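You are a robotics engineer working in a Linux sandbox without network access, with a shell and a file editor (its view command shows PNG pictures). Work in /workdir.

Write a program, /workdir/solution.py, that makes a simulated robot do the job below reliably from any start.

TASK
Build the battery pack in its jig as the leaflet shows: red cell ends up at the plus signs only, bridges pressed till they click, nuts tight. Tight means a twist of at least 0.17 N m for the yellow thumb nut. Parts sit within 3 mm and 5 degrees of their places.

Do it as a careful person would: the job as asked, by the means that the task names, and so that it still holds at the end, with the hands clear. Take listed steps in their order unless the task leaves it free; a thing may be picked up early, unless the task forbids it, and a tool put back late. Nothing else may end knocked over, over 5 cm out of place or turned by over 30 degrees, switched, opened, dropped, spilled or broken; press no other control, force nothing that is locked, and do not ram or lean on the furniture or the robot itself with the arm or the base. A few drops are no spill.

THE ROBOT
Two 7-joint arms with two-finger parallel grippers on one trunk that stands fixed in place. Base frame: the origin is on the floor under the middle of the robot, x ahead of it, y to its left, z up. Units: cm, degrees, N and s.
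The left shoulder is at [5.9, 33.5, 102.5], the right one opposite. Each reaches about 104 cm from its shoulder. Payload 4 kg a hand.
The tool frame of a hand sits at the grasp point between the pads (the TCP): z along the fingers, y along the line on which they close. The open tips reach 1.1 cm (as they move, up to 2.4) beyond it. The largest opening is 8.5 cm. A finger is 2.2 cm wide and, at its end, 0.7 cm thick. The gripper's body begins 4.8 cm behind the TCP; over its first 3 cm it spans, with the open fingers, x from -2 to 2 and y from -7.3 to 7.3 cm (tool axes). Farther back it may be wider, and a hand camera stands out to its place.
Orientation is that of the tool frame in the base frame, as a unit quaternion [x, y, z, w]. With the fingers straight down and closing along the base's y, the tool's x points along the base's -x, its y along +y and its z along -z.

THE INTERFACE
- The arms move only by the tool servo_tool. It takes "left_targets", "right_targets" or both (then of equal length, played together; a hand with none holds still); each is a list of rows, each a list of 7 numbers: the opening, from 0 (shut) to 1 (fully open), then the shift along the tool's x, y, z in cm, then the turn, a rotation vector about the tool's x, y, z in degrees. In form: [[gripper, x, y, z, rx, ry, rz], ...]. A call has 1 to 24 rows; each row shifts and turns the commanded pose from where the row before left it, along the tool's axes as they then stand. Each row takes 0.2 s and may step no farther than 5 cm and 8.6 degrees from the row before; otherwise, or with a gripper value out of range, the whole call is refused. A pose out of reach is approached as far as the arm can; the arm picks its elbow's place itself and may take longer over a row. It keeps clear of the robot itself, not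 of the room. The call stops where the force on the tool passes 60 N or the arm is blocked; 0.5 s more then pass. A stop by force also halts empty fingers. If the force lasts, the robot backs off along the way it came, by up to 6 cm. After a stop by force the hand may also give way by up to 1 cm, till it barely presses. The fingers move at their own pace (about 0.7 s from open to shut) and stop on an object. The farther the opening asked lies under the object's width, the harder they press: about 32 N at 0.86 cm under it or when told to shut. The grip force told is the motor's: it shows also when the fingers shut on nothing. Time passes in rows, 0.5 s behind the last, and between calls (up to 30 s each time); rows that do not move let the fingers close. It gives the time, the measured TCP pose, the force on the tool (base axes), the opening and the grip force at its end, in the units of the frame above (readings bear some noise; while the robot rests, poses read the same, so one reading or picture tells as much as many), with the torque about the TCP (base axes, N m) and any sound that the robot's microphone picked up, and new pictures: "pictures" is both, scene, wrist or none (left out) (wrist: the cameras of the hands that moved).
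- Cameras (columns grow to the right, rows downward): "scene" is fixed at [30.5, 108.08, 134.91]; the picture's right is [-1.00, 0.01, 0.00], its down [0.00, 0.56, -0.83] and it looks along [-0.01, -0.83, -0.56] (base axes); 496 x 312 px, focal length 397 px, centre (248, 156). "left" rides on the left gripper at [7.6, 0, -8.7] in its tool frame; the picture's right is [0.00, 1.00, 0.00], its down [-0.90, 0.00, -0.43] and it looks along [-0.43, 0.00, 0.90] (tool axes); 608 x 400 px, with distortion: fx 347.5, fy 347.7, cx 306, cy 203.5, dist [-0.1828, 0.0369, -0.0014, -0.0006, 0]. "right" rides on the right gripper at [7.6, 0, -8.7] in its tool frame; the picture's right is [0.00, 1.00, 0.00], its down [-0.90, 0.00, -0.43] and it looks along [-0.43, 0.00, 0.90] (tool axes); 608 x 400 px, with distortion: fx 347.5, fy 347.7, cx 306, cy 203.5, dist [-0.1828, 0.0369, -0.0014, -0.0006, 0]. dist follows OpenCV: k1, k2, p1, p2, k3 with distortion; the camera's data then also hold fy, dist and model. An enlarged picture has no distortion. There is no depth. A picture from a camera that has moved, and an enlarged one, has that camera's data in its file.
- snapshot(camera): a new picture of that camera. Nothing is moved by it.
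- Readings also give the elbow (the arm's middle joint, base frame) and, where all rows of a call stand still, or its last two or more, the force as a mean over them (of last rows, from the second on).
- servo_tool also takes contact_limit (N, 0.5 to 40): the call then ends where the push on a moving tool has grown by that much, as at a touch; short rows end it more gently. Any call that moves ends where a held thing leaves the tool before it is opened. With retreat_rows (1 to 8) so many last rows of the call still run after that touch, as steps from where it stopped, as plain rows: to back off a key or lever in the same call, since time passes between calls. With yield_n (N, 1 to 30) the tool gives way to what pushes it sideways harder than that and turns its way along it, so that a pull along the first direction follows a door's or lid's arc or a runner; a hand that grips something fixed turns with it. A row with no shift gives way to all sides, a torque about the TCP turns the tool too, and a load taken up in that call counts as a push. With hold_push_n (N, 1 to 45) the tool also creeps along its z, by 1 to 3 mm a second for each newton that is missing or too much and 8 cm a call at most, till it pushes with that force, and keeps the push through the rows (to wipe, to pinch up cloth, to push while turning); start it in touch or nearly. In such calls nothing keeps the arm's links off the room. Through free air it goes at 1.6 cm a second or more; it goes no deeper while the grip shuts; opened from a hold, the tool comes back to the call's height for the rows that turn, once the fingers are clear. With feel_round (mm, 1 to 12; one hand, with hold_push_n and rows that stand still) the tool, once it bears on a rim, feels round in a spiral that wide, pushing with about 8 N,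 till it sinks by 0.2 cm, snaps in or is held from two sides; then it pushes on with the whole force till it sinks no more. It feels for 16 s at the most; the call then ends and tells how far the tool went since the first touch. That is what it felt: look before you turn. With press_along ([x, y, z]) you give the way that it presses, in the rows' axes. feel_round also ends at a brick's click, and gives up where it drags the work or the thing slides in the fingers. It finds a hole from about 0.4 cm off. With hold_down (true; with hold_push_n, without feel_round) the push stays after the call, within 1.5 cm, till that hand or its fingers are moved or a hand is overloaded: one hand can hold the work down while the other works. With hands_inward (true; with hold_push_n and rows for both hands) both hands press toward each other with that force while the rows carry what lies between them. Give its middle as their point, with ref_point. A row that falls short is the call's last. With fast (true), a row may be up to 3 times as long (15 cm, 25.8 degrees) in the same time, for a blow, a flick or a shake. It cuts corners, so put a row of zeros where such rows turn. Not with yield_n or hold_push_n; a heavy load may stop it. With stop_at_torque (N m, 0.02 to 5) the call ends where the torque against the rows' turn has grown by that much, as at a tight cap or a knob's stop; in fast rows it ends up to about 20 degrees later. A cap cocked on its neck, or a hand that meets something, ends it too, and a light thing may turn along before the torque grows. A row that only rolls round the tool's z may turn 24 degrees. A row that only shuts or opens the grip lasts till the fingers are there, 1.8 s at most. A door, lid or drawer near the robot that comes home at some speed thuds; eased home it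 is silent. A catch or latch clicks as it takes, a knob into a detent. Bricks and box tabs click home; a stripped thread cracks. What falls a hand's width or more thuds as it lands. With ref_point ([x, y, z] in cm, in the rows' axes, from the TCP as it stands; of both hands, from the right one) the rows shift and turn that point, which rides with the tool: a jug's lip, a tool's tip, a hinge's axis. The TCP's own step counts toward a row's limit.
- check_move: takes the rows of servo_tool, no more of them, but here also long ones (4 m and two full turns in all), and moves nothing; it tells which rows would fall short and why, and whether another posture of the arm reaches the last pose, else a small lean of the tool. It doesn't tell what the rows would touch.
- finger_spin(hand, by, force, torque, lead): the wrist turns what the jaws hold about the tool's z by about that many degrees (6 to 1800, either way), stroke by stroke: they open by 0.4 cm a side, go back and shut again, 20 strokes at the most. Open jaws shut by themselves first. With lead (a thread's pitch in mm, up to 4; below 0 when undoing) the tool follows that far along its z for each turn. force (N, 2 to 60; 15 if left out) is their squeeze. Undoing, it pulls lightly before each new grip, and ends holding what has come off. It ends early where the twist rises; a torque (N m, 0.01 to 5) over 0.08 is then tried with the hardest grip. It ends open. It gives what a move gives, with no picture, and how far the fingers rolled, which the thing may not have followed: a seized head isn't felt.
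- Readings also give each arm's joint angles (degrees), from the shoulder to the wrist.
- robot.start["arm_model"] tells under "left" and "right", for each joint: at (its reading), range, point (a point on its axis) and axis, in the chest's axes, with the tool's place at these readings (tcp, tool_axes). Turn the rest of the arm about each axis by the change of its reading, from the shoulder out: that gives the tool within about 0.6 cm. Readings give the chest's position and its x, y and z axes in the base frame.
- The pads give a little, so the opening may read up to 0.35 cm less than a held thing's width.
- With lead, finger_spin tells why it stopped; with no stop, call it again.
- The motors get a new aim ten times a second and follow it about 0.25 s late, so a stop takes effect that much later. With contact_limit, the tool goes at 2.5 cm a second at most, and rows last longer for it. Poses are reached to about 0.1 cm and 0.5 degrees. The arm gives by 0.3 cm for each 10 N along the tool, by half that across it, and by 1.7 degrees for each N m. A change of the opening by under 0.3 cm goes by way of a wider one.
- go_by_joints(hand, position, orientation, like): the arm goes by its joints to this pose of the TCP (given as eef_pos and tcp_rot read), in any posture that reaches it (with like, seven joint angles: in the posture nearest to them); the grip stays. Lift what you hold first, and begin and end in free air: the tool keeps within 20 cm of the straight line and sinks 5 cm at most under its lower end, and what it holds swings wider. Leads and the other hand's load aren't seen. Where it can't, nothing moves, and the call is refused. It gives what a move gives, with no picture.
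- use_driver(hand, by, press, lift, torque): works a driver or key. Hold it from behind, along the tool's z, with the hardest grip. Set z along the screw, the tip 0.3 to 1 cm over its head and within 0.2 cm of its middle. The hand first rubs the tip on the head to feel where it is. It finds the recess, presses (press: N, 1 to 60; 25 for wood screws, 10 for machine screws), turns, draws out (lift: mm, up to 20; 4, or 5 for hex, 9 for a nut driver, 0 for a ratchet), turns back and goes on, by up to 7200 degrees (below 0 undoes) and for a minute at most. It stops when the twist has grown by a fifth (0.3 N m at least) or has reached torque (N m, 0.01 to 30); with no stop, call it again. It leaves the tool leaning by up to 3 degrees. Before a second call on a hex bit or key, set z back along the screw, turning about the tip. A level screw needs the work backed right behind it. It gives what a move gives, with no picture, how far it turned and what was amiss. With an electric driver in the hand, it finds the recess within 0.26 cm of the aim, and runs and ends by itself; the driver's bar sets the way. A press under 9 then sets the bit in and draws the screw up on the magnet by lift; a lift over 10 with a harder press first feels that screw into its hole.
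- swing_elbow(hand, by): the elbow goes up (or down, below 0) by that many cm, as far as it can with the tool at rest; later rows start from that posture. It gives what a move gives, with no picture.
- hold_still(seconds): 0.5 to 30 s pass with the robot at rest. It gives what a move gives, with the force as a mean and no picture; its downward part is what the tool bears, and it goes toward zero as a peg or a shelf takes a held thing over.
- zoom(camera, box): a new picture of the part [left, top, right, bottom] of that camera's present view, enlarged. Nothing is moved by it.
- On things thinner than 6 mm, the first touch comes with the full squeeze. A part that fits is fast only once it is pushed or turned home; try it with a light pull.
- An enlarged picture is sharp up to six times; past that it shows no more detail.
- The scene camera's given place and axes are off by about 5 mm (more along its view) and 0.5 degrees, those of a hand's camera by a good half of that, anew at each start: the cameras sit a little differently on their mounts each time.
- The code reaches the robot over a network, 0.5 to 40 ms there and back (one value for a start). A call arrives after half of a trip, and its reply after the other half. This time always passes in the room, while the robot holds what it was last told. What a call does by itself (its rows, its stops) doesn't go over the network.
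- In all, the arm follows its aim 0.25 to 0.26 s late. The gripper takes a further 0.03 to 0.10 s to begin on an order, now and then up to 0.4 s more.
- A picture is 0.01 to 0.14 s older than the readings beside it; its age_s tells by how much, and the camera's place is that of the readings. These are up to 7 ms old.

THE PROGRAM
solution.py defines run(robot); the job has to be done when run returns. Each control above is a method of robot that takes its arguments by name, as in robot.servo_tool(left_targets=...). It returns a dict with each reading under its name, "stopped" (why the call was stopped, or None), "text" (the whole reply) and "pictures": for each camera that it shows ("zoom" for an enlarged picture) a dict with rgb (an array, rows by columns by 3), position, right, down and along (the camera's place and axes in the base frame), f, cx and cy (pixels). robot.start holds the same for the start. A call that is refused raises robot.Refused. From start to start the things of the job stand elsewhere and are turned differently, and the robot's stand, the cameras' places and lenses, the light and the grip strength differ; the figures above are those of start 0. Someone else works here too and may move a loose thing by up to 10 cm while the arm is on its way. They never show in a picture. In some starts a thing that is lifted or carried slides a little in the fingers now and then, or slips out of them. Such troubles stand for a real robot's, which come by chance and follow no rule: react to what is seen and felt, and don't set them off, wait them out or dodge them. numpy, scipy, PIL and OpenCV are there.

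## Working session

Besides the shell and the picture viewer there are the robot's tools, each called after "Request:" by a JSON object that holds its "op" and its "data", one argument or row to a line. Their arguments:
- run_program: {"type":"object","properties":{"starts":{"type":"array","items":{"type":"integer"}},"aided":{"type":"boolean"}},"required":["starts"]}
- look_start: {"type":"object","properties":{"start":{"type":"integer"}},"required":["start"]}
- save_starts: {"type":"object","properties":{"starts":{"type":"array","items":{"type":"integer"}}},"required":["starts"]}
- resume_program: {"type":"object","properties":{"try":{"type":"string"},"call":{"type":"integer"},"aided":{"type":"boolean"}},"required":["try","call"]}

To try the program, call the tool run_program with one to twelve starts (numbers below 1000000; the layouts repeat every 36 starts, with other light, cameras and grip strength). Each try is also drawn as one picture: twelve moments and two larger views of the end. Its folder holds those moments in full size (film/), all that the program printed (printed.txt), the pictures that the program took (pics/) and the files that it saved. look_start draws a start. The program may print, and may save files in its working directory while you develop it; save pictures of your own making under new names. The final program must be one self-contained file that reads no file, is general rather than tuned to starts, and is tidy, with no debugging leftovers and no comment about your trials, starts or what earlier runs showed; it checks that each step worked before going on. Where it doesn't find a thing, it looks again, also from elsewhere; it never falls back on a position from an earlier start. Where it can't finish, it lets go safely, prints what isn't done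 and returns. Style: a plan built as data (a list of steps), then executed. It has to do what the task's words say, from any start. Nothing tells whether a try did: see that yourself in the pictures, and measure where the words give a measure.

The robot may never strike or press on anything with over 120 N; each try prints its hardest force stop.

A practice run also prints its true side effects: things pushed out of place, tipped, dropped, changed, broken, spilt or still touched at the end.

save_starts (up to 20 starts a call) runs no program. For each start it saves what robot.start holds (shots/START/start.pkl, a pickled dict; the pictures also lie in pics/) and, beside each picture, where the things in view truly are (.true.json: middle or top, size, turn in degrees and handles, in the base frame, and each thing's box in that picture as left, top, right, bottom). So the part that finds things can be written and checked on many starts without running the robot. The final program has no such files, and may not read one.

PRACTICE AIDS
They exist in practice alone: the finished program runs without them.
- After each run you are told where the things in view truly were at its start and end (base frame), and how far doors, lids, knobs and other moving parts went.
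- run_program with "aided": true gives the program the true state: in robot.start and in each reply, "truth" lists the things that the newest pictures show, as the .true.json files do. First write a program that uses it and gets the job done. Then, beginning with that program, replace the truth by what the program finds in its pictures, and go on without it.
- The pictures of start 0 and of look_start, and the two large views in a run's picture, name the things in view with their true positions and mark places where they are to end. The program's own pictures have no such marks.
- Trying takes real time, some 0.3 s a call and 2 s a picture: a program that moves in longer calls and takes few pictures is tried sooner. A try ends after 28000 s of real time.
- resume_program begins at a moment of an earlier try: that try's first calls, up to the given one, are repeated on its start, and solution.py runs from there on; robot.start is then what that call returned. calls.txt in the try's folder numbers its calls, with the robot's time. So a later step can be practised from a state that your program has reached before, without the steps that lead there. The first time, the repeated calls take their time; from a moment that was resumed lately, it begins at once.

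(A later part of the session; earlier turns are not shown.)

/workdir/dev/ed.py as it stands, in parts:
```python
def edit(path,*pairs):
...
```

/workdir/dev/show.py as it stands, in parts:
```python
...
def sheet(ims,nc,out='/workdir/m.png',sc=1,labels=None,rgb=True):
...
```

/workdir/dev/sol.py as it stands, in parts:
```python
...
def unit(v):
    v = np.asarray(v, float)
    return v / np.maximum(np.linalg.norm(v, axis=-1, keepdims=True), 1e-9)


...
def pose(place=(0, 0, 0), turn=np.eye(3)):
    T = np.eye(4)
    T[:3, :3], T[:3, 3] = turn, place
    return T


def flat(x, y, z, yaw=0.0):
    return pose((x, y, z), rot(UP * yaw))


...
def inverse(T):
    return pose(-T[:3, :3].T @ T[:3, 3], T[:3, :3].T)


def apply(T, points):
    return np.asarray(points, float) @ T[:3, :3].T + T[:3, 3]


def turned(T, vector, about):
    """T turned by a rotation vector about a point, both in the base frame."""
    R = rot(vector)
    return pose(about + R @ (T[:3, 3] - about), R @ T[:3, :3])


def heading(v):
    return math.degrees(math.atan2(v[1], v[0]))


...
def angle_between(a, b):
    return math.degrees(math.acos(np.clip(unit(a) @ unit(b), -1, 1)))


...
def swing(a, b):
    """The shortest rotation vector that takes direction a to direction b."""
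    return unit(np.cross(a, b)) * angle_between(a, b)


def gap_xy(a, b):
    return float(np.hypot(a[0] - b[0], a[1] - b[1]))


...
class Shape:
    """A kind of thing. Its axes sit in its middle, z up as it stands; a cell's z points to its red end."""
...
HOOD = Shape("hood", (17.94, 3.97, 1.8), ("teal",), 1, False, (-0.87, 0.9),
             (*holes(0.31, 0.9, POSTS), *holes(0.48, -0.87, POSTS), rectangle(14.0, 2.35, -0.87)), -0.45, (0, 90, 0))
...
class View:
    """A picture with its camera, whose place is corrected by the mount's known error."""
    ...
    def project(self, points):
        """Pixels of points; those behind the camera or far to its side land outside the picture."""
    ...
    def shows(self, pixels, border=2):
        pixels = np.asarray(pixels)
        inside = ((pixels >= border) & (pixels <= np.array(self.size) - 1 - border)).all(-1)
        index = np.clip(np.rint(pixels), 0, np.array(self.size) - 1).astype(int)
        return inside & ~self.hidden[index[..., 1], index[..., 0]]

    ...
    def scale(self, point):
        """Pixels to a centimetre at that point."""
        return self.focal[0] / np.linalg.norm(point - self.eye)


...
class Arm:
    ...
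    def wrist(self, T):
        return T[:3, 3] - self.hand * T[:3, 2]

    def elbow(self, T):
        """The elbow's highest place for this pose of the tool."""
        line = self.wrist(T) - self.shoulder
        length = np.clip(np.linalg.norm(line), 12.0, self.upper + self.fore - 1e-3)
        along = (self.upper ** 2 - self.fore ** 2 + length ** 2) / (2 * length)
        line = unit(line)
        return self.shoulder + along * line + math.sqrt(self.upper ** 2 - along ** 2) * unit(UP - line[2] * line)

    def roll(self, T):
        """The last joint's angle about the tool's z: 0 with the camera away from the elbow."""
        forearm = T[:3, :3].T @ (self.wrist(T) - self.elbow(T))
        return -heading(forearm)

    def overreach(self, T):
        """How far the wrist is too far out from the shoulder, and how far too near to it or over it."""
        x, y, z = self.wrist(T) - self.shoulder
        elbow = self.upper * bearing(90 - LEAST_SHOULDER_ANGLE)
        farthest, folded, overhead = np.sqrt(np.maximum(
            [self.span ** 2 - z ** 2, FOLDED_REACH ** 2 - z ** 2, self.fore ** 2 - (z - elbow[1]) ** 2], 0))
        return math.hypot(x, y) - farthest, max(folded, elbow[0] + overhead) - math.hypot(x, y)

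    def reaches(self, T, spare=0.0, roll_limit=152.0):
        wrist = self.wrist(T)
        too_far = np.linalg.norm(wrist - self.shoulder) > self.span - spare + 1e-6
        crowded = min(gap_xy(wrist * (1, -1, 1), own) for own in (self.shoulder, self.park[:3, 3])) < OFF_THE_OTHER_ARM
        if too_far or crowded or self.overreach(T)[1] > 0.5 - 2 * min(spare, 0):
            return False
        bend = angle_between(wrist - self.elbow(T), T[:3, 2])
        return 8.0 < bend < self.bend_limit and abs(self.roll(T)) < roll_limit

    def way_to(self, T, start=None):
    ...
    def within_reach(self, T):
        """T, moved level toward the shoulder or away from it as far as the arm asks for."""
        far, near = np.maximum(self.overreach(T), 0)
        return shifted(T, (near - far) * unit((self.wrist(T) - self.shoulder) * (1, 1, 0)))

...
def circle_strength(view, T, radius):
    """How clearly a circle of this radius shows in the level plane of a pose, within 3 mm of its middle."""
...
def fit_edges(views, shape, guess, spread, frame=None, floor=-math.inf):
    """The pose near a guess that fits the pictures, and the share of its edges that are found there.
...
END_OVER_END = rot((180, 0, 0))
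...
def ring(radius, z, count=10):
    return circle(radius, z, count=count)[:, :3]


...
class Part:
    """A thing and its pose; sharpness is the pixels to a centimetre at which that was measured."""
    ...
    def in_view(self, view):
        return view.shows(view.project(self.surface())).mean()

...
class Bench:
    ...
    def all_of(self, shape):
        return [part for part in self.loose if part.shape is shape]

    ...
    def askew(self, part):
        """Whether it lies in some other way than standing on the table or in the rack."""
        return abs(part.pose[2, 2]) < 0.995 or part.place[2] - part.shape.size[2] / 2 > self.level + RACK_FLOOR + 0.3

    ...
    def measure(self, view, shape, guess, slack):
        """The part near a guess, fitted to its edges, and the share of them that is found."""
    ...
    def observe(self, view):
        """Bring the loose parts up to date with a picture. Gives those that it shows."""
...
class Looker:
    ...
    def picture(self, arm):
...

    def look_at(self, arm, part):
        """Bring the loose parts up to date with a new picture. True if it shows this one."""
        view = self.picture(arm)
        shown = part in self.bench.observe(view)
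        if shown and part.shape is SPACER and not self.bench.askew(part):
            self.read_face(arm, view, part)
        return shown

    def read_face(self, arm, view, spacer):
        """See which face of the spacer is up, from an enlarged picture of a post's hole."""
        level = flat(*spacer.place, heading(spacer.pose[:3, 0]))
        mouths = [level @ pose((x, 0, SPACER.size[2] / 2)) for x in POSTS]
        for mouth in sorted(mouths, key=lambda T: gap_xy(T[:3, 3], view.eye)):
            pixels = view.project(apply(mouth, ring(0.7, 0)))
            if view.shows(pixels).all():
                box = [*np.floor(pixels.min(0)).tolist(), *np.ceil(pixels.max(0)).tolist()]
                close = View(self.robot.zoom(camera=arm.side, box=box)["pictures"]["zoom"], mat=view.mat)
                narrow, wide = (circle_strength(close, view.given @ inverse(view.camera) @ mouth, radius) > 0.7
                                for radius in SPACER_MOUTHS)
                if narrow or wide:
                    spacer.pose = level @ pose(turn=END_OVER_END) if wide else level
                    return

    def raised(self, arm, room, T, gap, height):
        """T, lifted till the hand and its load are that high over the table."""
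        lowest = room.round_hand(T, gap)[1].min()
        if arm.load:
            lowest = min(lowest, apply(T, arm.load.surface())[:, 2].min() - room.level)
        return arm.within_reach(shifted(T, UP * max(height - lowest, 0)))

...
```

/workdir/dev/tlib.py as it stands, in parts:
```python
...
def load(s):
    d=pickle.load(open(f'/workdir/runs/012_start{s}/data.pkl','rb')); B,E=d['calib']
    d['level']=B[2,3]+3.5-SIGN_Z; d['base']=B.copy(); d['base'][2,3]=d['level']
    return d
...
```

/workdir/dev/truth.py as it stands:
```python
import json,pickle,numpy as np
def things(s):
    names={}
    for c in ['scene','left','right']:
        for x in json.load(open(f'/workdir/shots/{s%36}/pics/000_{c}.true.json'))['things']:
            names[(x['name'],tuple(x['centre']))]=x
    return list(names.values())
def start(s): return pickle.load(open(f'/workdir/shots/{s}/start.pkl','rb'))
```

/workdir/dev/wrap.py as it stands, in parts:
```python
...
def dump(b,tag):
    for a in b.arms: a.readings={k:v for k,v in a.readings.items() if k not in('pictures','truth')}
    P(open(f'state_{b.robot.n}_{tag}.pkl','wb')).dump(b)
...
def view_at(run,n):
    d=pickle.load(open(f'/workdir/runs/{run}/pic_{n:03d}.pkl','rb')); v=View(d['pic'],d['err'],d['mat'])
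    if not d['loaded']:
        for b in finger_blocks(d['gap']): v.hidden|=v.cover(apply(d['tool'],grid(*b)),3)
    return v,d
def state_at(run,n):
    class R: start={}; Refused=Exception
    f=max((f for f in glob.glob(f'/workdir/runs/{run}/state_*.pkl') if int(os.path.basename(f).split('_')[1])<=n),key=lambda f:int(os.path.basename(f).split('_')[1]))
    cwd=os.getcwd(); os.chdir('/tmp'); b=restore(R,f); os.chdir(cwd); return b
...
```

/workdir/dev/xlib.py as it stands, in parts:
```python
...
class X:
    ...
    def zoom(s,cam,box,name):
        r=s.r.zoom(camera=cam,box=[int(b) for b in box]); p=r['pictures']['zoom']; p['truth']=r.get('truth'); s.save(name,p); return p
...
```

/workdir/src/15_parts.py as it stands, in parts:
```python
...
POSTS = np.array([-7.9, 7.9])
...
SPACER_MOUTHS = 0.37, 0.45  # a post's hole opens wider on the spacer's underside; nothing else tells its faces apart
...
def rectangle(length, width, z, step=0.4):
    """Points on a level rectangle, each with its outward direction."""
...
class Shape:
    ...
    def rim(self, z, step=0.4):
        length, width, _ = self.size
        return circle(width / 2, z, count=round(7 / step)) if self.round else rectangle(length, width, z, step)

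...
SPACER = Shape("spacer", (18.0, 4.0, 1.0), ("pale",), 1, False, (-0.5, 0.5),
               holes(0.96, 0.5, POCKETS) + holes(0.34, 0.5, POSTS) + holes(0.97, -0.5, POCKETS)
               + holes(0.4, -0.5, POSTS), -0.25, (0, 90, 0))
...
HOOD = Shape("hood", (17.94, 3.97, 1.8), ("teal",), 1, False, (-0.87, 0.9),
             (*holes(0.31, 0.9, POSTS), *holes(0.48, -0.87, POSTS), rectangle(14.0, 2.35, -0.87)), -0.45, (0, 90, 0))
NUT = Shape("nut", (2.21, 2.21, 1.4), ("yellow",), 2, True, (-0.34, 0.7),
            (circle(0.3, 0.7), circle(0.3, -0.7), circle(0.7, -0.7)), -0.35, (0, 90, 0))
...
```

```bash
cd /workdir; cat dev/facetest.py dev/solution_dev.py dev/wrap.py; cat dev/lg.sh dev/sumd.sh; ls runs | tail -30
```

```text
import sys; sys.path.insert(0,'/workdir/dev')
from wrap import *
state=dict(lie=False,n=0)
_cs=sol.circle_strength
def cs(view,T,radius):
    s=_cs(view,T,radius); f=sys._getframe(2); me=f.f_locals['self']; px=me.robot
    if radius==SPACER_MOUTHS[0]:
        prof=[round(float(_cs(view,T,r)),2) for r in np.arange(0.35,0.56,0.02)]
        t=true_near(px,SPACER,T[:3,3]); v=f.f_locals['view']
        px.log('   FACE true',t and t['tilt'],'scale %.0f inc %.0f'%(v.scale(T[:3,3]),angle_between(v.eye-T[:3,3],UP)),prof,'lie' if state['lie'] else '')
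        pickle.dump(dict(pic=px.pic,T=T,mat=v.mat,tilt=t and t['tilt'],scale=v.scale(T[:3,3])),open(f'face_{px.n:03d}.pkl','wb'))
    return _cs(view,T,SPACER_MOUTHS[0]) if state['lie'] else s
sol.circle_strength=cs
_take=Builder.take
def take(self,way):
    _take(self,way)
    if way.part.shape is SPACER and not upright(way.seat.pose): state['lie']=False
    self.robot.log('   TOOK',way.part.shape.name,'zz %.2f'%way.part.pose[2,2],'->',way.seat.pose[:3,3],'zz %.2f'%way.seat.pose[2,2])
Builder.take=take
_lg=Builder.let_go
def let_go(self,arm,shape):
    _lg(self,arm,shape)
    self.picture(arm); self.robot.log('   LETGO',brief(self.robot,shape))
Builder.let_go=let_go
def flip(f,step):
    fake=replace(step,red_up=False)
    for _ in range(6):
        if f.bench.all_of(step.shape) and f.bench.all_of(step.shape)[0].pose[2,2]<-0.9: break
        f.way=way=f.approach(fake); f.take(way); goal=f.put(way,way.seat); f.let_go(way.arm,way.part.shape); f.bench.note_rest(way.part.shape,goal)
    p=f.bench.all_of(step.shape)[0]
    f.robot.log('   FLIPPED',step.shape.name,p.pose[2,2])
    if p.pose[2,2]<-0.9: p.pose=p.pose@pose(turn=END_OVER_END)
def run(robot):
    sol.print=lambda *a: (px.log('PRINT',*a), print(str(a[0])[:70]))
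    px=Proxy(robot); px.limit=750; f=Fitter(px)
    sol.persist(f,Fitter.prepare)
    for i in range(11):
        if i in (6,10): print('flip',i,sol.persist(f,flip,PLAN[i]),px.n)
        if not sol.persist(f,PLAN[i].action,PLAN[i]): print('FAILED',i); break
    print(brief(px,SPACER),brief(px,HOOD))
import sys; sys.path.insert(0,'/workdir/dev')
from wrap import dev_run as run
"""dev wrapper: logs calls, dumps states for resume"""
import sys,time,pickle,os,glob,traceback; sys.path.insert(0,'/workdir/dev')
import sol
from sol import *
import truth as TR
np.set_printoptions(precision=2,suppress=True,linewidth=200)
NAMES={'purple cell':CELL,'cell spacer':SPACER,'link bridge':BRIDGE,'pack hood':HOOD,'yellow thumb nut':NUT}
SHAPES={s.name:s for s in (CELL,SPACER,BRIDGE,HOOD,NUT,RACK,BASE,JIG)}
class Abort(BaseException): pass
class Proxy:
    def __init__(s,robot,n=0):
        s.r=robot; s.start=robot.start; s.Refused=robot.Refused; s.n=n; s.t=0; s.truth=robot.start.get('truth'); s.f=open('log.txt','w'); s.npic=0; s.drop=None; s.gap={'left':0,'right':0}; s.t0=time.time(); s.limit=n+1100
    def log(s,*a):
        print(f'[{s.n} {s.t:.0f}s]',*a,file=s.f); s.f.flush()
    def __getattr__(s,name):
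        f=getattr(s.r,name)
        def call(**k):
            who='>'.join(fr.name for fr in traceback.extract_stack()[:-1] if fr.filename.endswith('sol.py') and fr.name not in('follow','<lambda>','run','persist','fit','<genexpr>','slide','go','picture','screw_down'))
            fake=False
            if name=='servo_tool' and s.drop is not None and who.endswith('put>travel') and 'set_aside' not in who:
                key=[a for a in k if 'targets' in a][0]; rows=[list(x) for x in k[key]]; i=int(s.drop*len(rows)); s.drop=None; fake=True
                rows=rows[:min(i+3,22)]
                while len(rows)<i+3 and len(rows)<22: rows.append([0.0]*7)
                for x in rows[-3:]: x[0]=(s.gap[key[:-8]]+0.8)/8.5
                k[key]=rows+[[0.0]*7]; s.log('FAKE DROP at row',i)
            if s.n>s.limit: raise Abort()
            try: r=f(**k)
            except s.r.Refused as e:
                s.log(who,name,'REFUSED',e); raise
            s.n+=1; s.t=r.get('t',s.t)
            for h in s.gap: s.gap[h]=r.get(h+'_finger_gap',s.gap[h])
            if fake: r=dict(r); r['stopped']='the held thing left the tool'; r['text']+='\nthe held thing left the tool; the commanded pose is now the measured one'
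            if r.get('pictures'):
                s.npic+=len(r['pictures']); s.pic=next(iter(r['pictures'].values())); s.truth=r.get('truth',s.truth)
            side='left' if 'left_targets' in k or k.get('hand')=='left' else 'right'
            if name=='hold_still' and k['seconds']<1: pass
            elif name in('snapshot','zoom'): s.log(who,name,k['camera'],'pic',s.npic)
            else:
                extra=[l for l in r['text'].split('\n') if not l.startswith(('t:','left_','right_','chest','truth')) and 'joints allow' not in l]
                s.log(who,side[0],name[:6],len(k.get(side+'_targets',())),{a:b for a,b in k.items() if 'targets' not in a and a not in('hand','press_along','ref_point')} or '',r.get(side+'_eef_pos'),'F',r.get(side+'_ft_force'),'M',r.get(side+'_torque'),'g',r.get(side+'_finger_gap'),r.get(side+'_finger_force'),' | '.join(extra)[:260])
            return r
        return call
class P(pickle.Pickler):
    def persistent_id(s,o):
        if isinstance(o,Proxy): return 'robot'
        if isinstance(o,Shape): return o.name
class U(pickle.Unpickler):
    def persistent_load(s,i): return s.robot if i=='robot' else SHAPES[i]
def dump(b,tag):
    for a in b.arms: a.readings={k:v for k,v in a.readings.items() if k not in('pictures','truth')}
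    P(open(f'state_{b.robot.n}_{tag}.pkl','wb')).dump(b)
def restore(robot,path):
    u=U(open(path,'rb')); u.robot=Proxy(robot,int(os.path.basename(path).split('_')[1])); return u.load()
def true_near(px,shape,place):
    c=[t for t in px.truth or [] if NAMES.get(t['name']) is shape]
    return min(c,key=lambda t:np.linalg.norm(np.array(t['centre'])-place),default=None)
def layout(robot):
    L=robot.start['left_eef_pos']
    return min(range(36),key=lambda s:np.linalg.norm(np.array(TR.start(s)['left_eef_pos'])-L))
_fit_edges=sol.fit_edges
def fit_edges_logged(views,shape,guess,spread,*a,**k):
    W,edges=_fit_edges(views,shape,guess,spread,*a,**k); fr=sys._getframe(1); who=fr.f_code.co_name
    if who=='shows_seated': fr.f_locals['self'].robot.log('   SEATED %.2f'%edges,(W-guess)[:3,3])
    if who=='check_grip':
        arm=fr.f_locals['arm']; px=arm.robot
        N=arm.tool@arm.load.pose; t=true_near(px,arm.load.shape,W[:3,3]); F=pad_frame(arm.tool)[:3,:3]
        tr=None if t is None else (np.array(t['centre'])-N[:3,3])@F
        px.log('   LOAD','full' if spread[0] else 'slid' if spread[2]>1 else 'stay',shape.name,'pitch %.0f'%angle_between(arm.tool[:3,2],-UP),'fit',(W-N)[:3,3]@F,'turn %.1f'%(rotvec(W[:3,:3]@N[:3,:3].T)@F)[1],'e %.2f'%edges,'true',tr,t and t['tilt'])
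    return W,edges
sol.fit_edges=fit_edges_logged
def brief(px,shape=None): return [(t['name'][-4:],t['centre'],t['yaw'],t['tilt']) for t in px.truth or [] if t['name'] in NAMES and (shape is None or NAMES[t['name']] is shape)]
_recover=Builder.recover
def recover(self,trouble):
    px=self.robot
    if trouble: px.log('TROUBLE',trouble); dump(self,'trouble')
    if 'is to be found' in str(trouble): raise Abort()
    _recover(self,trouble)
    if isinstance(trouble,Dropped): px.log('AFTER DROP',trouble.shape.name,trouble.place,brief(px,trouble.shape),'lacks',self.bench.lacks(trouble.shape))
Builder.recover=recover
_persist=sol.persist
def persist(f,action,*a):
    px=f.robot; i=PLAN.index(a[0]) if a else action.__name__
    dump(f,f'step{i}')
    try: ok=_persist(f,action,*a)
    except Abort: ok=False; px.log('ABORT'); print('ABORT')
    px.log('DONE' if ok else 'FAILED',i,'real',round(time.time()-px.t0),[np.array(x.read('joint angles')).round().astype(int).tolist() for x in f.arms])
    if i=='prepare' and ok: px.log('prep',f.bench.base[:3,3],round(heading(f.bench.base[:3,0]),2),[x.camera_error for x in f.arms],{s.name:len(f.bench.all_of(s)) for s in SHAPES.values()})
    return ok
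sol.persist=persist
_pic=Looker.picture
def picture(self,arm):
    v=_pic(self,arm); px=self.robot
    pickle.dump(dict(pic=px.pic,err=arm.camera_error,mat=v.mat,tool=arm.tool,gap=arm.gap,loaded=bool(arm.load),truth=px.truth,side=arm.side),open(f'pic_{px.n:03d}.pkl','wb'))
    return v
Looker.picture=picture
def dev_run(robot):
    sol.print=lambda *a: (px.log('PRINT',*a), print(str(a[0])[:70]) if not a[0].startswith('Trouble') else None)
    px=Proxy(robot); sol.run(px)
def dev_resume(robot,path,first):
    f=restore(robot,path); px=f.robot
    sol.print=lambda *a: (px.log('PRINT',*a), print(str(a[0])[:70]))
    return f
def view_at(run,n):
    d=pickle.load(open(f'/workdir/runs/{run}/pic_{n:03d}.pkl','rb')); v=View(d['pic'],d['err'],d['mat'])
    if not d['loaded']:
        for b in finger_blocks(d['gap']): v.hidden|=v.cover(apply(d['tool'],grid(*b)),3)
    return v,d
def state_at(run,n):
    class R: start={}; Refused=Exception
    f=max((f for f in glob.glob(f'/workdir/runs/{run}/state_*.pkl') if int(os.path.basename(f).split('_')[1])<=n),key=lambda f:int(os.path.basename(f).split('_')[1]))
    cwd=os.getcwd(); os.chdir('/tmp'); b=restore(R,f); os.chdir(cwd); return b
def overlay(v,parts):
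    im=v.rgb.copy(); im[v.hidden]=im[v.hidden]//2+np.array([0,0,60],np.uint8)
    for p in parts:
        pts,_=visible_edges(p.shape,apply(inverse(p.pose),v.eye))
        for q in v.project(apply(p.pose,pts)): cv2.circle(im,tuple(np.rint(q).astype(int)),1,(0,255,0),-1)
    return im
#!/bin/bash
# lg.sh run from to
awk -v a=$2 -v b=$3 '{n=substr($1,2)+0; if(n>=a&&n<=b) print}' /workdir/runs/$1/log.txt | sed -E 's/(left|right) joints allow[^|]*\|? ?//; s/servo_ //; s/the commanded pose now lies on the row.s line, as far along as the tool got//; s/the force on the tool changed by as much as was asked/TOUCH/; s/\(left hand\)|\(right hand\)//; s/'"'"'//g; s/contact_limit/cl/; s/, /,/g; s/  +/ /g' | grep -v 'picture \(snapshot\|zoom\)' | if [ -z "$4" ]; then sed -E 's/ M \[[^]]*\]//'; else cat; fi | cut -c1-${5:-230}
#!/bin/bash
# drop summary of a batch: dropped part's true pose, and steps
for d in /workdir/runs/$1_*; do python3 - $d <<'P'
import sys,re,ast
d=sys.argv[1]; out=[]; last=0
for l in open(d+'/log.txt'):
    m=re.match(r'\[(\d+) (\d+)s\] (.*)',l)
    if not m: continue
    n,t,x=m.groups()
    if x.startswith('TROUBLE'): out.append(f'\n  {n}:'+x[12:50].replace('slipped out of the fingers','slip'))
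    elif x.startswith('AFTER DROP'):
        L=ast.literal_eval(x[x.index('[('):x.rindex(']')+1]) if '[(' in x else []
        odd=[(c,t) for _,c,_,t in L if 4<t<176 or (t>170 and 'cell' not in x[:17])]
        out.append(f'-> {n} {odd} {x[x.rindex("lacks"):]}')
    elif x.startswith(('DONE','FAILED')):
        w=x.split(); out.append(f"{w[1][:4]}{'+' if w[0]=='DONE' else ' FAILED'}{int(t)-last}" if int(t)-last>45 or w[0]!='DONE' else w[1][:2]); last=int(t)
    elif 'REFUSED' in x: out.append('REFUSED')
print('==',d.split('/')[-1],' '.join(out))
P
done
044_start228
044_start231
044_start233
044_start234
044_start236
044_start237
044_start238
044_start240
045_start231
046_start231
047_start231
048_start241
048_start242
048_start243
048_start244
048_start245
048_start246
049_start241
049_start242
049_start244
049_start247
050_start231
051_start241
051_start243
051_start244
051_start245
051_start247
051_start248
051_start250
051_start251
```

```bash
cd /workdir; cat > /tmp/hoodface.py <<'E'
import sys; sys.path.insert(0,'/workdir/dev')
from wrap import *
rows=[]
for run in sorted(os.listdir('runs')):
    if not run.startswith(('051','049')): continue
    b=state_at(run,10**6).bench
    for f in sorted(glob.glob(f'runs/{run}/pic_*.pkl')):
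        n=int(f[-7:-4]); d=pickle.load(open(f,'rb'))
        if d['loaded'] or not d['truth']: continue
        t=[t for t in d['truth'] if t['name']=='pack hood']
        if not t or 3<t[0]['tilt']<177 or t[0]['centre'][2]>77: continue
        t=t[0]; v,_=view_at(run,n)
        best=None
        for yaw in (t['yaw'],t['yaw']+90):
            T=flat(*t['centre'],yaw)
            if Part(HOOD,T).in_view(v)<0.4: continue
            p,e=b.measure(v,HOOD,T,0.6)
            if best is None or e>best[1]: best=p,e
        if best is None or best[1]<0.52: continue
        p,e=best
        q,e2=b.measure(v,HOOD,p.pose@pose(turn=END_OVER_END),0.6)
        rows.append((t['tilt']>90,v.scale(p.place),p.in_view(v),e,e2,run,n))
pickle.dump(rows,open('/tmp/hoodface.pkl','wb'))
for fl in (False,True):
    for lo,hi in ((0,9),(9,12),(12,15),(15,19),(19,40)):
        r=np.array([x[1:5] for x in rows if x[0]==fl and lo<=x[1]<hi])
        if len(r): print('flipped' if fl else 'upright',lo,hi,len(r),'up',np.percentile(r[:,2],(0,10,50,100)),'fl',np.percentile(r[:,3],(0,10,50,90,100)))
E
time python3 /tmp/hoodface.py
```

```text
upright 0 9 81 up [0.58 0.9  0.99 1.  ] fl [0.41 0.51 0.59 0.67 0.77]
upright 9 12 139 up [0.54 0.77 0.99 1.  ] fl [0.34 0.41 0.53 0.6  0.73]
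upright 12 15 93 up [0.55 0.88 1.   1.  ] fl [0.41 0.45 0.54 0.58 0.65]
upright 15 19 65 up [0.87 0.95 1.   1.  ] fl [0.4  0.46 0.53 0.56 0.65]
upright 19 40 29 up [0.85 0.88 0.99 1.  ] fl [0.31 0.38 0.49 0.57 0.61]
flipped 15 19 17 up [0.73 0.78 0.87 0.98] fl [0.85 0.85 0.9  0.97 0.99]
flipped 19 40 46 up [0.81 0.86 0.94 1.  ] fl [0.69 0.74 0.85 0.93 0.98]
real	0m33.804s
user	0m49.006s
sys	0m1.514s
```

```bash
cd /workdir; cat > /tmp/hoodface.py <<'E'
import sys; sys.path.insert(0,'/workdir/dev')
from wrap import *
rows=[]
HOLLOW=Shape("hollow",(14.0,2.35,1.74),("teal",),body=(0.87,0.87))
for run in sorted(os.listdir('runs')):
    if not run.startswith(('051','049','044','040')): continue
    b=state_at(run,10**6).bench
    for f in sorted(glob.glob(f'runs/{run}/pic_*.pkl')):
        n=int(f[-7:-4]); d=pickle.load(open(f,'rb'))
        if d['loaded']: continue
        v=None
        if d['truth']:
            t=[t for t in d['truth'] if t['name']=='pack hood']
            if not t or 3<t[0]['tilt']<177 or t[0]['centre'][2]>77: continue
            t=t[0]; Ts=[flat(*t['centre'],yaw) for yaw in (t['yaw'],t['yaw']+90)]; fl=t['tilt']>90
        else:
            if n<30: continue
            h=state_at(run,n).bench.all_of(HOOD)
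            if not h: continue
            Ts=[h[0].pose]; fl=False
        v,_=view_at(run,n)
        best=None
        for T in Ts:
            if Part(HOOD,T).in_view(v)<0.4: continue
            p,e=b.measure(v,HOOD,T,0.6)
            if best is None or e>best[1]: best=p,e
        if best is None or best[1]<0.52: continue
        p,e=best
        e2=fit_edges([v],HOLLOW,p.pose,(0.1,0.1,0,0,0,0))[1]
        rows.append((fl,v.scale(p.place),p.in_view(v),e,e2,run,n))
pickle.dump(rows,open('/tmp/hoodface.pkl','wb'))
for fl in (False,True):
    for lo,hi in ((0,9),(9,12),(12,15),(15,19),(19,40)):
        r=np.array([x[1:5] for x in rows if x[0]==fl and lo<=x[1]<hi])
        if len(r): print('flipped' if fl else 'upright',lo,hi,len(r),'up',np.percentile(r[:,2],(0,10,50,100)),'fl',np.percentile(r[:,3],(0,10,50,90,100)))
E
time python3 /tmp/hoodface.py
```

```text
Traceback (most recent call last):
  File "/tmp/hoodface.py", line 18, in <module>
    h=state_at(run,n).bench.all_of(HOOD)
      ^^^^^^^^^^^^^^^^^^^^^^^^^^^^
AttributeError: 'NoneType' object has no attribute 'all_of'

real	0m0.979s
user	0m0.687s
sys	0m0.131s
```

```bash
cd /workdir; sed -i 's/h=state_at(run,n).bench.all_of(HOOD)/h=state_at(run,n).bench; h=h and h.all_of(HOOD)/' /tmp/hoodface.py; time python3 /tmp/hoodface.py
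```

```text
upright 0 9 103 up [0.58 0.9  0.99 1.  ] fl [0.   0.05 0.19 0.33 0.73]
upright 9 12 208 up [0.54 0.79 1.   1.  ] fl [0.   0.05 0.17 0.35 0.51]
upright 12 15 200 up [0.55 0.93 1.   1.  ] fl [0.   0.07 0.21 0.38 0.71]
upright 15 19 127 up [0.82 0.9  1.   1.  ] fl [0.04 0.1  0.23 0.43 1.  ]
upright 19 40 80 up [0.8  0.89 0.96 1.  ] fl [0.   0.07 0.3  0.4  0.93]
flipped 15 19 17 up [0.73 0.78 0.87 0.98] fl [0.75 0.77 0.88 0.98 1.  ]
flipped 19 40 46 up [0.81 0.86 0.94 1.  ] fl [0.64 0.69 0.82 0.91 0.97]
real	0m59.510s
user	1m7.604s
sys	0m5.653s
```

```bash
cd /workdir; python3 - <<'E'
import pickle
r=pickle.load(open('/tmp/hoodface.pkl','rb'))
for x in sorted([x for x in r if not x[0]],key=lambda x:-x[4])[:12]: print([round(float(a),2) for a in x[1:5]],x[5:])
E
cat dev/show.py
```

```text
[16.49, 0.98, 0.86, 1.0] ('051_start251', 589)
[18.92, 1.0, 0.87, 0.94] ('051_start248', 418)
[22.37, 0.69, 0.89, 0.93] ('051_start248', 415)
[18.74, 1.0, 0.83, 0.85] ('051_start251', 586)
[21.02, 0.78, 0.94, 0.78] ('051_start251', 592)
[21.17, 0.73, 0.93, 0.77] ('051_start251', 583)
[8.59, 0.5, 0.96, 0.73] ('051_start241', 48)
[12.66, 0.41, 1.0, 0.71] ('051_start247', 38)
[12.67, 0.4, 0.98, 0.71] ('049_start247', 38)
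[23.55, 0.77, 0.89, 0.67] ('051_start248', 421)
[12.27, 0.48, 0.92, 0.62] ('044_start238', 106)
[17.5, 0.51, 1.0, 0.59] ('040_start153', 177)
import cv2,numpy as np
def sheet(ims,nc,out='/workdir/m.png',sc=1,labels=None,rgb=True):
    h=max(i.shape[0] for i in ims);w=max(i.shape[1] for i in ims);res=[]
    for k,i in enumerate(ims):
        if i.ndim==2: i=np.dstack([i]*3)
        a=np.zeros((h,w,3),np.uint8);a[:i.shape[0],:i.shape[1]]=i[:,:,::-1] if rgb else i
        a=cv2.resize(a,None,fx=sc,fy=sc,interpolation=cv2.INTER_AREA if sc<1 else cv2.INTER_CUBIC)
        if labels: cv2.putText(a,str(labels[k]),(3,12),0,0.45,(0,255,255),1)
        res.append(a)
    while len(res)%nc: res.append(np.zeros_like(res[0]))
    cv2.imwrite(out,np.vstack([np.hstack(res[i:i+nc]) for i in range(0,len(res),nc)]))
```

```bash
cd /workdir; python3 - <<'E'
import sys; sys.path.insert(0,'/workdir/dev')
from wrap import *
from show import sheet
ims=[];L=[]
for run,n in (('051_start251',589),('051_start248',418),('051_start248',421),('051_start241',48),('051_start247',38),('044_start238',106)):
    v,d=view_at(run,n); ims.append(v.rgb); L.append(f'{run} {n}')
    print(run,n,[t for t in d['truth'] or [] if t['name']=='pack hood'])
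sheet(ims,3,labels=L,sc=0.8)
E
```

```text
051_start251 589 []
051_start248 418 []
051_start248 421 []
051_start241 48 [{'name': 'pack hood', 'centre': [52.7, 2.6, 75.1], 'size': [18.0, 4.0, 1.8], 'yaw': -134.0, 'tilt': 0, 'foot_top_z': [74.2, 76.0]}]
051_start247 38 [{'name': 'pack hood', 'centre': [45.8, -5.4, 75.1], 'size': [18.0, 4.0, 1.8], 'yaw': -133.0, 'tilt': 0, 'foot_top_z': [74.2, 76.0]}]
044_start238 106 []
```

View /workdir/m.png

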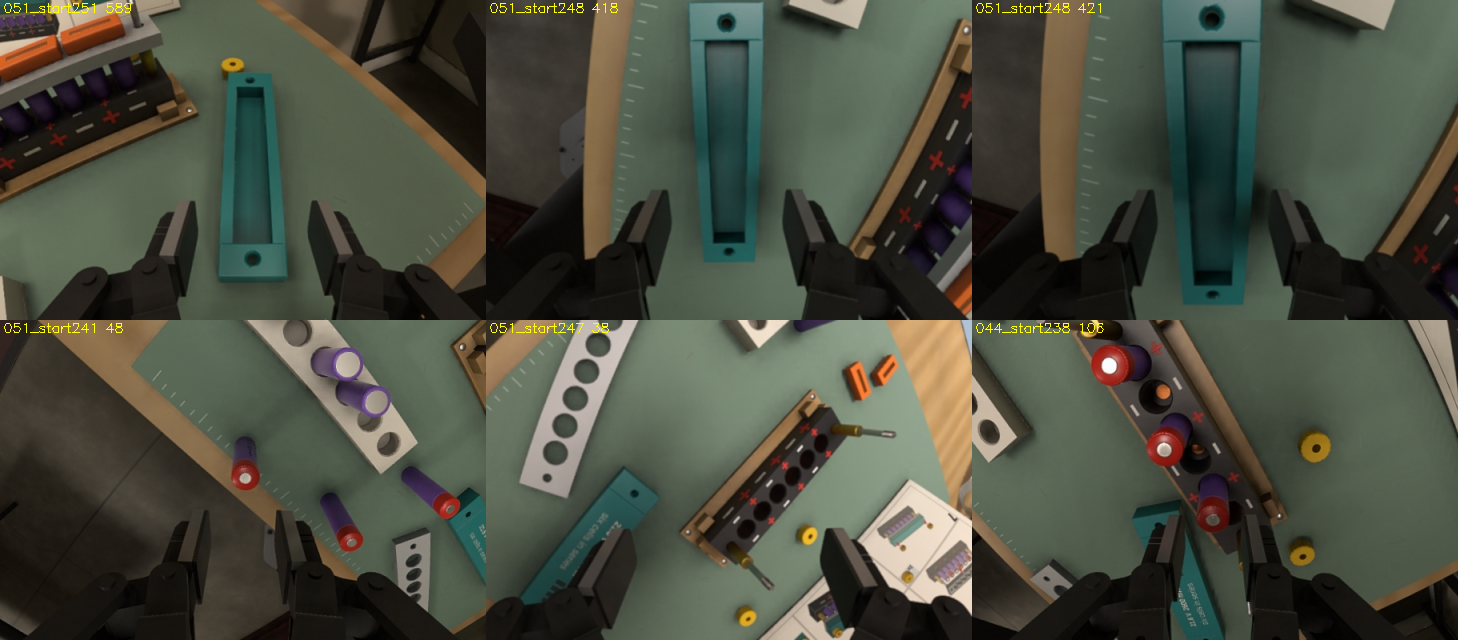

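```bash
cd /workdir; python3 - <<'E'
import pickle,numpy as np
r=pickle.load(open('/tmp/hoodface.pkl','rb'))
bad=lambda x:(x[5]=='051_start251' and x[6]>575) or (x[5]=='051_start248' and x[6]>410)
u=[x for x in r if not x[0] and not bad(x) and x[2]>0.6]
for x in sorted(u,key=lambda x:-x[4])[:6]: print([round(float(a),2) for a in x[1:5]],x[5:])
f=[x for x in r if x[0]]
print(np.percentile([x[2] for x in f],(0,10,50)))
for x in sorted(f,key=lambda x:x[4])[:6]: print([round(float(a),2) for a in x[1:5]],x[5:])
E
grep -n "joint 6\|TROUBLE" runs/051_start245/log.txt | cut -c1-420 | head -12
```

```text
[11.78, 0.71, 0.9, 0.51] ('051_start243', 186)
[19.54, 0.62, 0.95, 0.48] ('044_start233', 188)
[7.05, 0.65, 0.9, 0.47] ('040_start158', 81)
[18.17, 0.65, 0.9, 0.47] ('044_start218', 164)
[10.38, 0.84, 0.67, 0.47] ('051_start243', 278)
[9.99, 0.72, 0.94, 0.46] ('051_start243', 225)
[0.45098039 0.76013072 0.87581699]
[22.09, 0.71, 0.9, 0.64] ('051_start250', 456)
[23.63, 0.78, 0.98, 0.68] ('051_start248', 587)
[23.31, 0.87, 0.87, 0.68] ('051_start243', 446)
[21.24, 0.8, 0.82, 0.68] ('051_start243', 468)
[23.5, 0.79, 0.95, 0.69] ('051_start248', 593)
[23.56, 0.77, 0.99, 0.69] ('051_start248', 722)
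211:[206 314s] approach>travel r servo_ 18  [53.3, -16.48, 93.56] F [-0.7, 0.4, 0.0] M [0.0, -0.01, 0.02] g 5.28 0.0 right hand out of reach, approached as far as the arm can: row 14 (row 14: joint 6 at its end (1 is at the shoulder); short by 0.7 cm and 1.0 degrees)
213:[206 314s] TROUBLE the right hand fell short: out of reach
215:[208 315s] recover r servo_ 3  [53.32, -16.55, 93.82] F [-1.0, 1.0, 1.0] M [0.02, 0.02, -0.05] g 5.28 0.0 right hand out of reach, approached as far as the arm can: row 1 (row 1: joint 6 at its end (1 is at the shoulder); short by 1.8 cm and 0.0 degrees)
216:[209 316s] recover>unwind r servo_ 4  [53.2, -16.53, 94.35] F [0.2, -0.8, -0.5] M [-0.02, 0.01, 0.0] g 5.28 0.1 right hand out of reach, approached as far as the arm can: row 1 (row 1: joint 6 at its end (1 is at the shoulder); short by 2.9 cm and 0.0 degrees)
218:[211 326s] approach>travel r servo_ 18  [53.3, -16.75, 93.3] F [-0.2, -0.4, -0.4] M [-0.03, -0.01, 0.01] g 5.28 0.1 right hand out of reach, approached as far as the arm can: row 14 (row 14: joint 6 at its end (1 is at the shoulder); short by 1.0 cm and 1.0 degrees)
220:[211 326s] TROUBLE the right hand fell short: out of reach
222:[213 327s] recover r servo_ 3  [53.5, -16.81, 93.68] F [-0.2, 0.0, 0.9] M [-0.01, 0.03, -0.03] g 5.28 0.1 right hand out of reach, approached as far as the arm can: row 1 (row 1: joint 6 at its end (1 is at the shoulder); short by 1.4 cm and 1.0 degrees)
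223:[214 328s] recover>unwind r servo_ 4  [53.47, -16.85, 94.38] F [0.0, 1.4, -0.8] M [-0.01, 0.01, -0.02] g 5.28 0.0 right hand out of reach, approached as far as the arm can: row 1 (row 1: joint 6 at its end (1 is at the shoulder); short by 3.1 cm and 0.0 degrees)
234:[226 352s] put>travel r servo_ 24  [49.86, -15.9, 98.36] F [-0.3, -0.9, -0.3] M [0.03, -0.03, 0.01] g 4.0 24.8 right hand out of reach, approached as far as the arm can: row 6 (row 6: joint 6 at its end (1 is at the shoulder); short by 1.1 cm and 0.0 degrees)
237:[227 355s] TROUBLE the right hand fell short: out of reach
253:[241 379s] approach>travel r servo_ 17  [51.36, -16.04, 96.35] F [0.5, 0.6, 0.4] M [-0.03, 0.0, -0.04] g 5.37 0.0 right hand out of reach, approached as far as the arm can: row 4 (row 4: joint 6 at its end (1 is at the shoulder); short by 1.7 cm and 0.0 degrees)
255:[241 379s] TROUBLE the right hand fell short: out of reach
```

```bash
cd /workdir; cat src/10_math.py | sed -n 1,123p; for d in runs/051_*; do echo $d $(grep -c "TROUBLE.*fell short" $d/log.txt); done; grep -h "out of reach, appr" runs/051_*/log.txt | awk '{print $3}' | sort | uniq -c;  grep -h "out of reach, appr" runs/04[04]_*/log.txt runs/034_*/log.txt | cut -c1-60,150-330 | head -20
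```

```text
# ---------------------------------------------------------------- poses

UP = np.array([0.0, 0.0, 1.0])
FINGERS_DOWN = np.diag([-1.0, 1.0, -1.0])


class Trouble(Exception):
    """A step did not go as planned; it may be tried again."""


class Dropped(Trouble):
    """A part has fallen near some place."""

    def __init__(self, shape, place, how="slipped out of the fingers"):
        super().__init__(f"the {shape.name} {how}")
        self.shape, self.place = shape, place


class FellShort(Trouble):
    """An arm did not get to where it was sent."""

    def __init__(self, arm, goal, why):
        super().__init__(f"the {arm.side} hand fell short: {why}")
        self.arm, self.goal = arm, goal


def unit(v):
    v = np.asarray(v, float)
    return v / np.maximum(np.linalg.norm(v, axis=-1, keepdims=True), 1e-9)


def rot(vector):
    """The matrix of a rotation vector in degrees."""
    return cv2.Rodrigues(np.radians(np.asarray(vector, float)))[0]


def rotvec(matrix):
    return Rotation.from_matrix(matrix).as_rotvec(degrees=True)


def pose(place=(0, 0, 0), turn=np.eye(3)):
    T = np.eye(4)
    T[:3, :3], T[:3, 3] = turn, place
    return T


def flat(x, y, z, yaw=0.0):
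    return pose((x, y, z), rot(UP * yaw))


def shifted(T, by):
    return pose(T[:3, 3] + by, T[:3, :3])


def inverse(T):
    return pose(-T[:3, :3].T @ T[:3, 3], T[:3, :3].T)


def apply(T, points):
    return np.asarray(points, float) @ T[:3, :3].T + T[:3, 3]


def turned(T, vector, about):
    """T turned by a rotation vector about a point, both in the base frame."""
    R = rot(vector)
    return pose(about + R @ (T[:3, 3] - about), R @ T[:3, :3])


def heading(v):
    return math.degrees(math.atan2(v[1], v[0]))


def bearing(degrees):
    return np.array([math.cos(math.radians(degrees)), math.sin(math.radians(degrees)), 0.0])


def wrap(angle, period=360.0):
    return (angle + period / 2) % period - period / 2


def angle_between(a, b):
    return math.degrees(math.acos(np.clip(unit(a) @ unit(b), -1, 1)))


def turn_between(A, B):
    return math.degrees(math.acos(np.clip((np.sum(A[:3, :3] * B[:3, :3]) - 1) / 2, -1, 1)))


def between(A, B, share):
    vector = rotvec(B[:3, :3] @ A[:3, :3].T)
    return pose(A[:3, 3] + (B - A)[:3, 3] * share, rot(vector * share) @ A[:3, :3])


def line(A, B, step, turn=4.0):
    """Poses from A to B, without A, at most a step and a turn apart."""
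    count = max(math.ceil(np.linalg.norm((B - A)[:3, 3]) / step), math.ceil(turn_between(A, B) / turn), 1)
    return [between(A, B, (i + 1) / count) for i in range(count)]


def swing(a, b):
    """The shortest rotation vector that takes direction a to direction b."""
    return unit(np.cross(a, b)) * angle_between(a, b)


def gap_xy(a, b):
    return float(np.hypot(a[0] - b[0], a[1] - b[1]))


def upright(T):
    """Whether its z points up or down rather than sideways."""
    return abs(T[2, 2]) > 0.7


def squared(T):
    """T, turned by the least that makes one of its axes stand plumb."""
    axis = T[:3, np.abs(T[2, :3]).argmax()]
    return turned(T, swing(axis * np.sign(axis[2]), UP), T[:3, 3])


def tool_turn(yaw, pitch=0.0):
    """Fingers down, the camera opposite to yaw; a pitch above 0 lifts the camera's side."""
    return rot(UP * yaw) @ FINGERS_DOWN @ rot((0, pitch, 0))
runs/051_start241 0
runs/051_start243 1
runs/051_start244 2
runs/051_start245 11
runs/051_start247 0
runs/051_start248 10
runs/051_start250 2
runs/051_start251 2
     29 approach>travel
     16 approach>travel>keep_posture
      6 approach>travel>travel>keep_posture
      1 prepare>survey>find_base>travel>keep_posture
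      4 prepare>survey>read_signs>travel>keep_posture
      4 put>travel
      6 recover
      1 recover>hunt>examine>views_round>view_at>travel>keep_posture
     25 recover>unwind
[268 414s] approach>travel>keep_posture l swing_ 0 {'by': 30 reach, approached as far as the arm can: row 1
[586 951s] withdraw>travel>keep_posture r swing_ 0 {'by': 30out of reach, approached as far as the arm can: row 1
[9 20s] prepare>survey>find_base>travel>keep_posture l swingeft hand out of reach, approached as far as the arm can: row 1
[33 56s] prepare>survey>read_signs>travel>keep_posture r swi.0 right hand out of reach, approached as far as the arm can: row 1
[46 84s] approach>travel>keep_posture r swing_ 0 {'by': 30} ut of reach, approached as far as the arm can: row 1
[176 344s] approach>travel>travel>keep_posture l swing_ 0 {'nd out of reach, approached as far as the arm can: row 1
[197 381s] approach>travel>keep_posture r swing_ 0 {'by': 30 of reach, approached as far as the arm can: row 1
[535 888s] approach>travel>keep_posture r swing_ 0 {'by': 30 of reach, approached as far as the arm can: row 1
[623 1054s] withdraw>travel>keep_posture r swing_ 0 {'by': 3ut of reach, approached as far as the arm can: row 1
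[367 580s] approach>travel>keep_posture l swing_ 0 {'by': 30of reach, approached as far as the arm can: row 1
[455 724s] withdraw>travel>keep_posture l swing_ 0 {'by': 30 of reach, approached as far as the arm can: row 1
[32 53s] prepare>survey>read_signs>travel>keep_posture r swiight hand out of reach, approached as far as the arm can: row 1
[434 684s] approach>travel>keep_posture r swing_ 0 {'by': 30f reach, approached as far as the arm can: row 1
[522 844s] withdraw>travel>keep_posture r swing_ 0 {'by': 30ut of reach, approached as far as the arm can: row 1
[593 1036s] approach>travel>keep_posture l swing_ 0 {'by': 3of reach, approached as far as the arm can: row 1
[826 1441s] withdraw>travel>keep_posture r swing_ 0 {'by': 3of reach, approached as far as the arm can: row 1
[15 24s] prepare>survey>read_signs>travel>keep_posture l swileft hand out of reach, approached as far as the arm can: row 1
[183 277s] approach>travel>keep_posture l swing_ 0 {'by': 30of reach, approached as far as the arm can: row 1
[544 848s] withdraw>travel>keep_posture r swing_ 0 {'by': 30of reach, approached as far as the arm can: row 1
[15 24s] prepare>survey>read_signs>travel>keep_posture l swi0 left hand out of reach, approached as far as the arm can: row 1
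```

```bash
cd /workdir; python3 - <<'E'
import sys; sys.path.insert(0,'dev')
from ed import edit
edit('30_arm',
('''        bend = angle_between(wrist - self.elbow(T), T[:3, 2])
        return 8.0 < bend < self.bend_limit and abs(self.roll(T)) < roll_limit
''','''        return 8.0 < np.linalg.norm(self.bend(T)) < self.bend_limit and abs(self.roll(T)) < roll_limit
'''),
('''    def overreach(self, T):''','''    def bend(self, T):
        """The turn that would bring the tool in line with the forearm."""
        return swing(T[:3, 2], self.wrist(T) - self.elbow(T))

    def overreach(self, T):'''),
('''        """T, moved level toward the shoulder or away from it as far as the arm asks for."""
        far, near''','''        """T, unbent and moved level toward the shoulder or away from it as far as the arm asks for."""
        for _ in range(3):
            excess = np.linalg.norm(self.bend(T)) - self.bend_limit
            T = turned(T, unit(self.bend(T)) * (excess + 1), T[:3, 3]) if excess > 0 else T
        far, near'''))
edit('70_looking',
(('    def look_at(self','    def raised(self'),'''    def look_at(self, arm, part):
        """Bring the loose parts up to date with a new picture. True if it shows this one."""
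        view = self.picture(arm)
        if part not in self.bench.observe(view):
            return False
        if part.shape in (SPACER, HOOD) and not self.bench.askew(part) and part.in_view(view) > 0.6:
            level = flat(*part.place, heading(part.pose[:3, 0]))
            flipped = shows_hollow(view, level) if part.shape is HOOD else self.shows_wide_mouth(arm, view, level)
            if flipped is not None:
                part.pose = level @ pose(turn=END_OVER_END) if flipped else level
        return True

    def shows_wide_mouth(self, arm, view, level):
        """Whether the spacer lies upside down, from an enlarged picture of a post's hole; None if that is not seen."""
        mouths = [level @ pose((x, 0, SPACER.size[2] / 2)) for x in POSTS]
        for mouth in sorted(mouths, key=lambda T: gap_xy(T[:3, 3], view.eye)):
            pixels = view.project(apply(mouth, ring(0.7, 0)))
            if view.shows(pixels).all():
                box = [*np.floor(pixels.min(0)).tolist(), *np.ceil(pixels.max(0)).tolist()]
                close = View(self.robot.zoom(camera=arm.side, box=box)["pictures"]["zoom"], mat=view.mat)
                narrow, wide = (circle_strength(close, view.given @ inverse(view.camera) @ mouth, radius) > 0.7
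                                for radius in SPACER_MOUTHS)
                if narrow or wide:
                    return wide
        return None

'''))
edit('15_parts',('''NUT = Shape("nut"''','''HOLLOW = Shape("hollow of a hood that lies upside down", (14.0, 2.35, 1.74), ("teal",), body=(0.87, 0.87))
NUT = Shape("nut"'''),('rectangle(14.0, 2.35, -0.87)','HOLLOW.rim(-0.87)'))
E
grep -n "HOLLOW" -B2 -A2 src/15_parts.py; cat dev/ed.py
```

```text
86-               (rectangle(3.0, 0.56, 0.75, 0.3), *holes(0.72, -0.65, (-1.15, 1.15))), -0.1, (90, 0, 0))
87-HOOD = Shape("hood", (17.94, 3.97, 1.8), ("teal",), 1, False, (-0.87, 0.9),
88:             (*holes(0.31, 0.9, POSTS), *holes(0.48, -0.87, POSTS), HOLLOW.rim(-0.87)), -0.45, (0, 90, 0))
89:HOLLOW = Shape("hollow of a hood that lies upside down", (14.0, 2.35, 1.74), ("teal",), body=(0.87, 0.87))
90-NUT = Shape("nut", (2.21, 2.21, 1.4), ("yellow",), 2, True, (-0.34, 0.7),
91-            (circle(0.3, 0.7), circle(0.3, -0.7), circle(0.7, -0.7)), -0.35, (0, 90, 0))
def edit(path,*pairs):
    path='/workdir/src/'+path+'.py' if '/' not in path else path
    s=open(path).read()
    for a,b in pairs:
        if isinstance(a,tuple):
            i=s.index(a[0]); j=s.index(a[1],i) if a[1] else len(s); s=s[:i]+b+s[j:]
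        else:
            assert s.count(a)==1,(path,a,s.count(a)); s=s.replace(a,b)
    open(path,'w').write(s)
```

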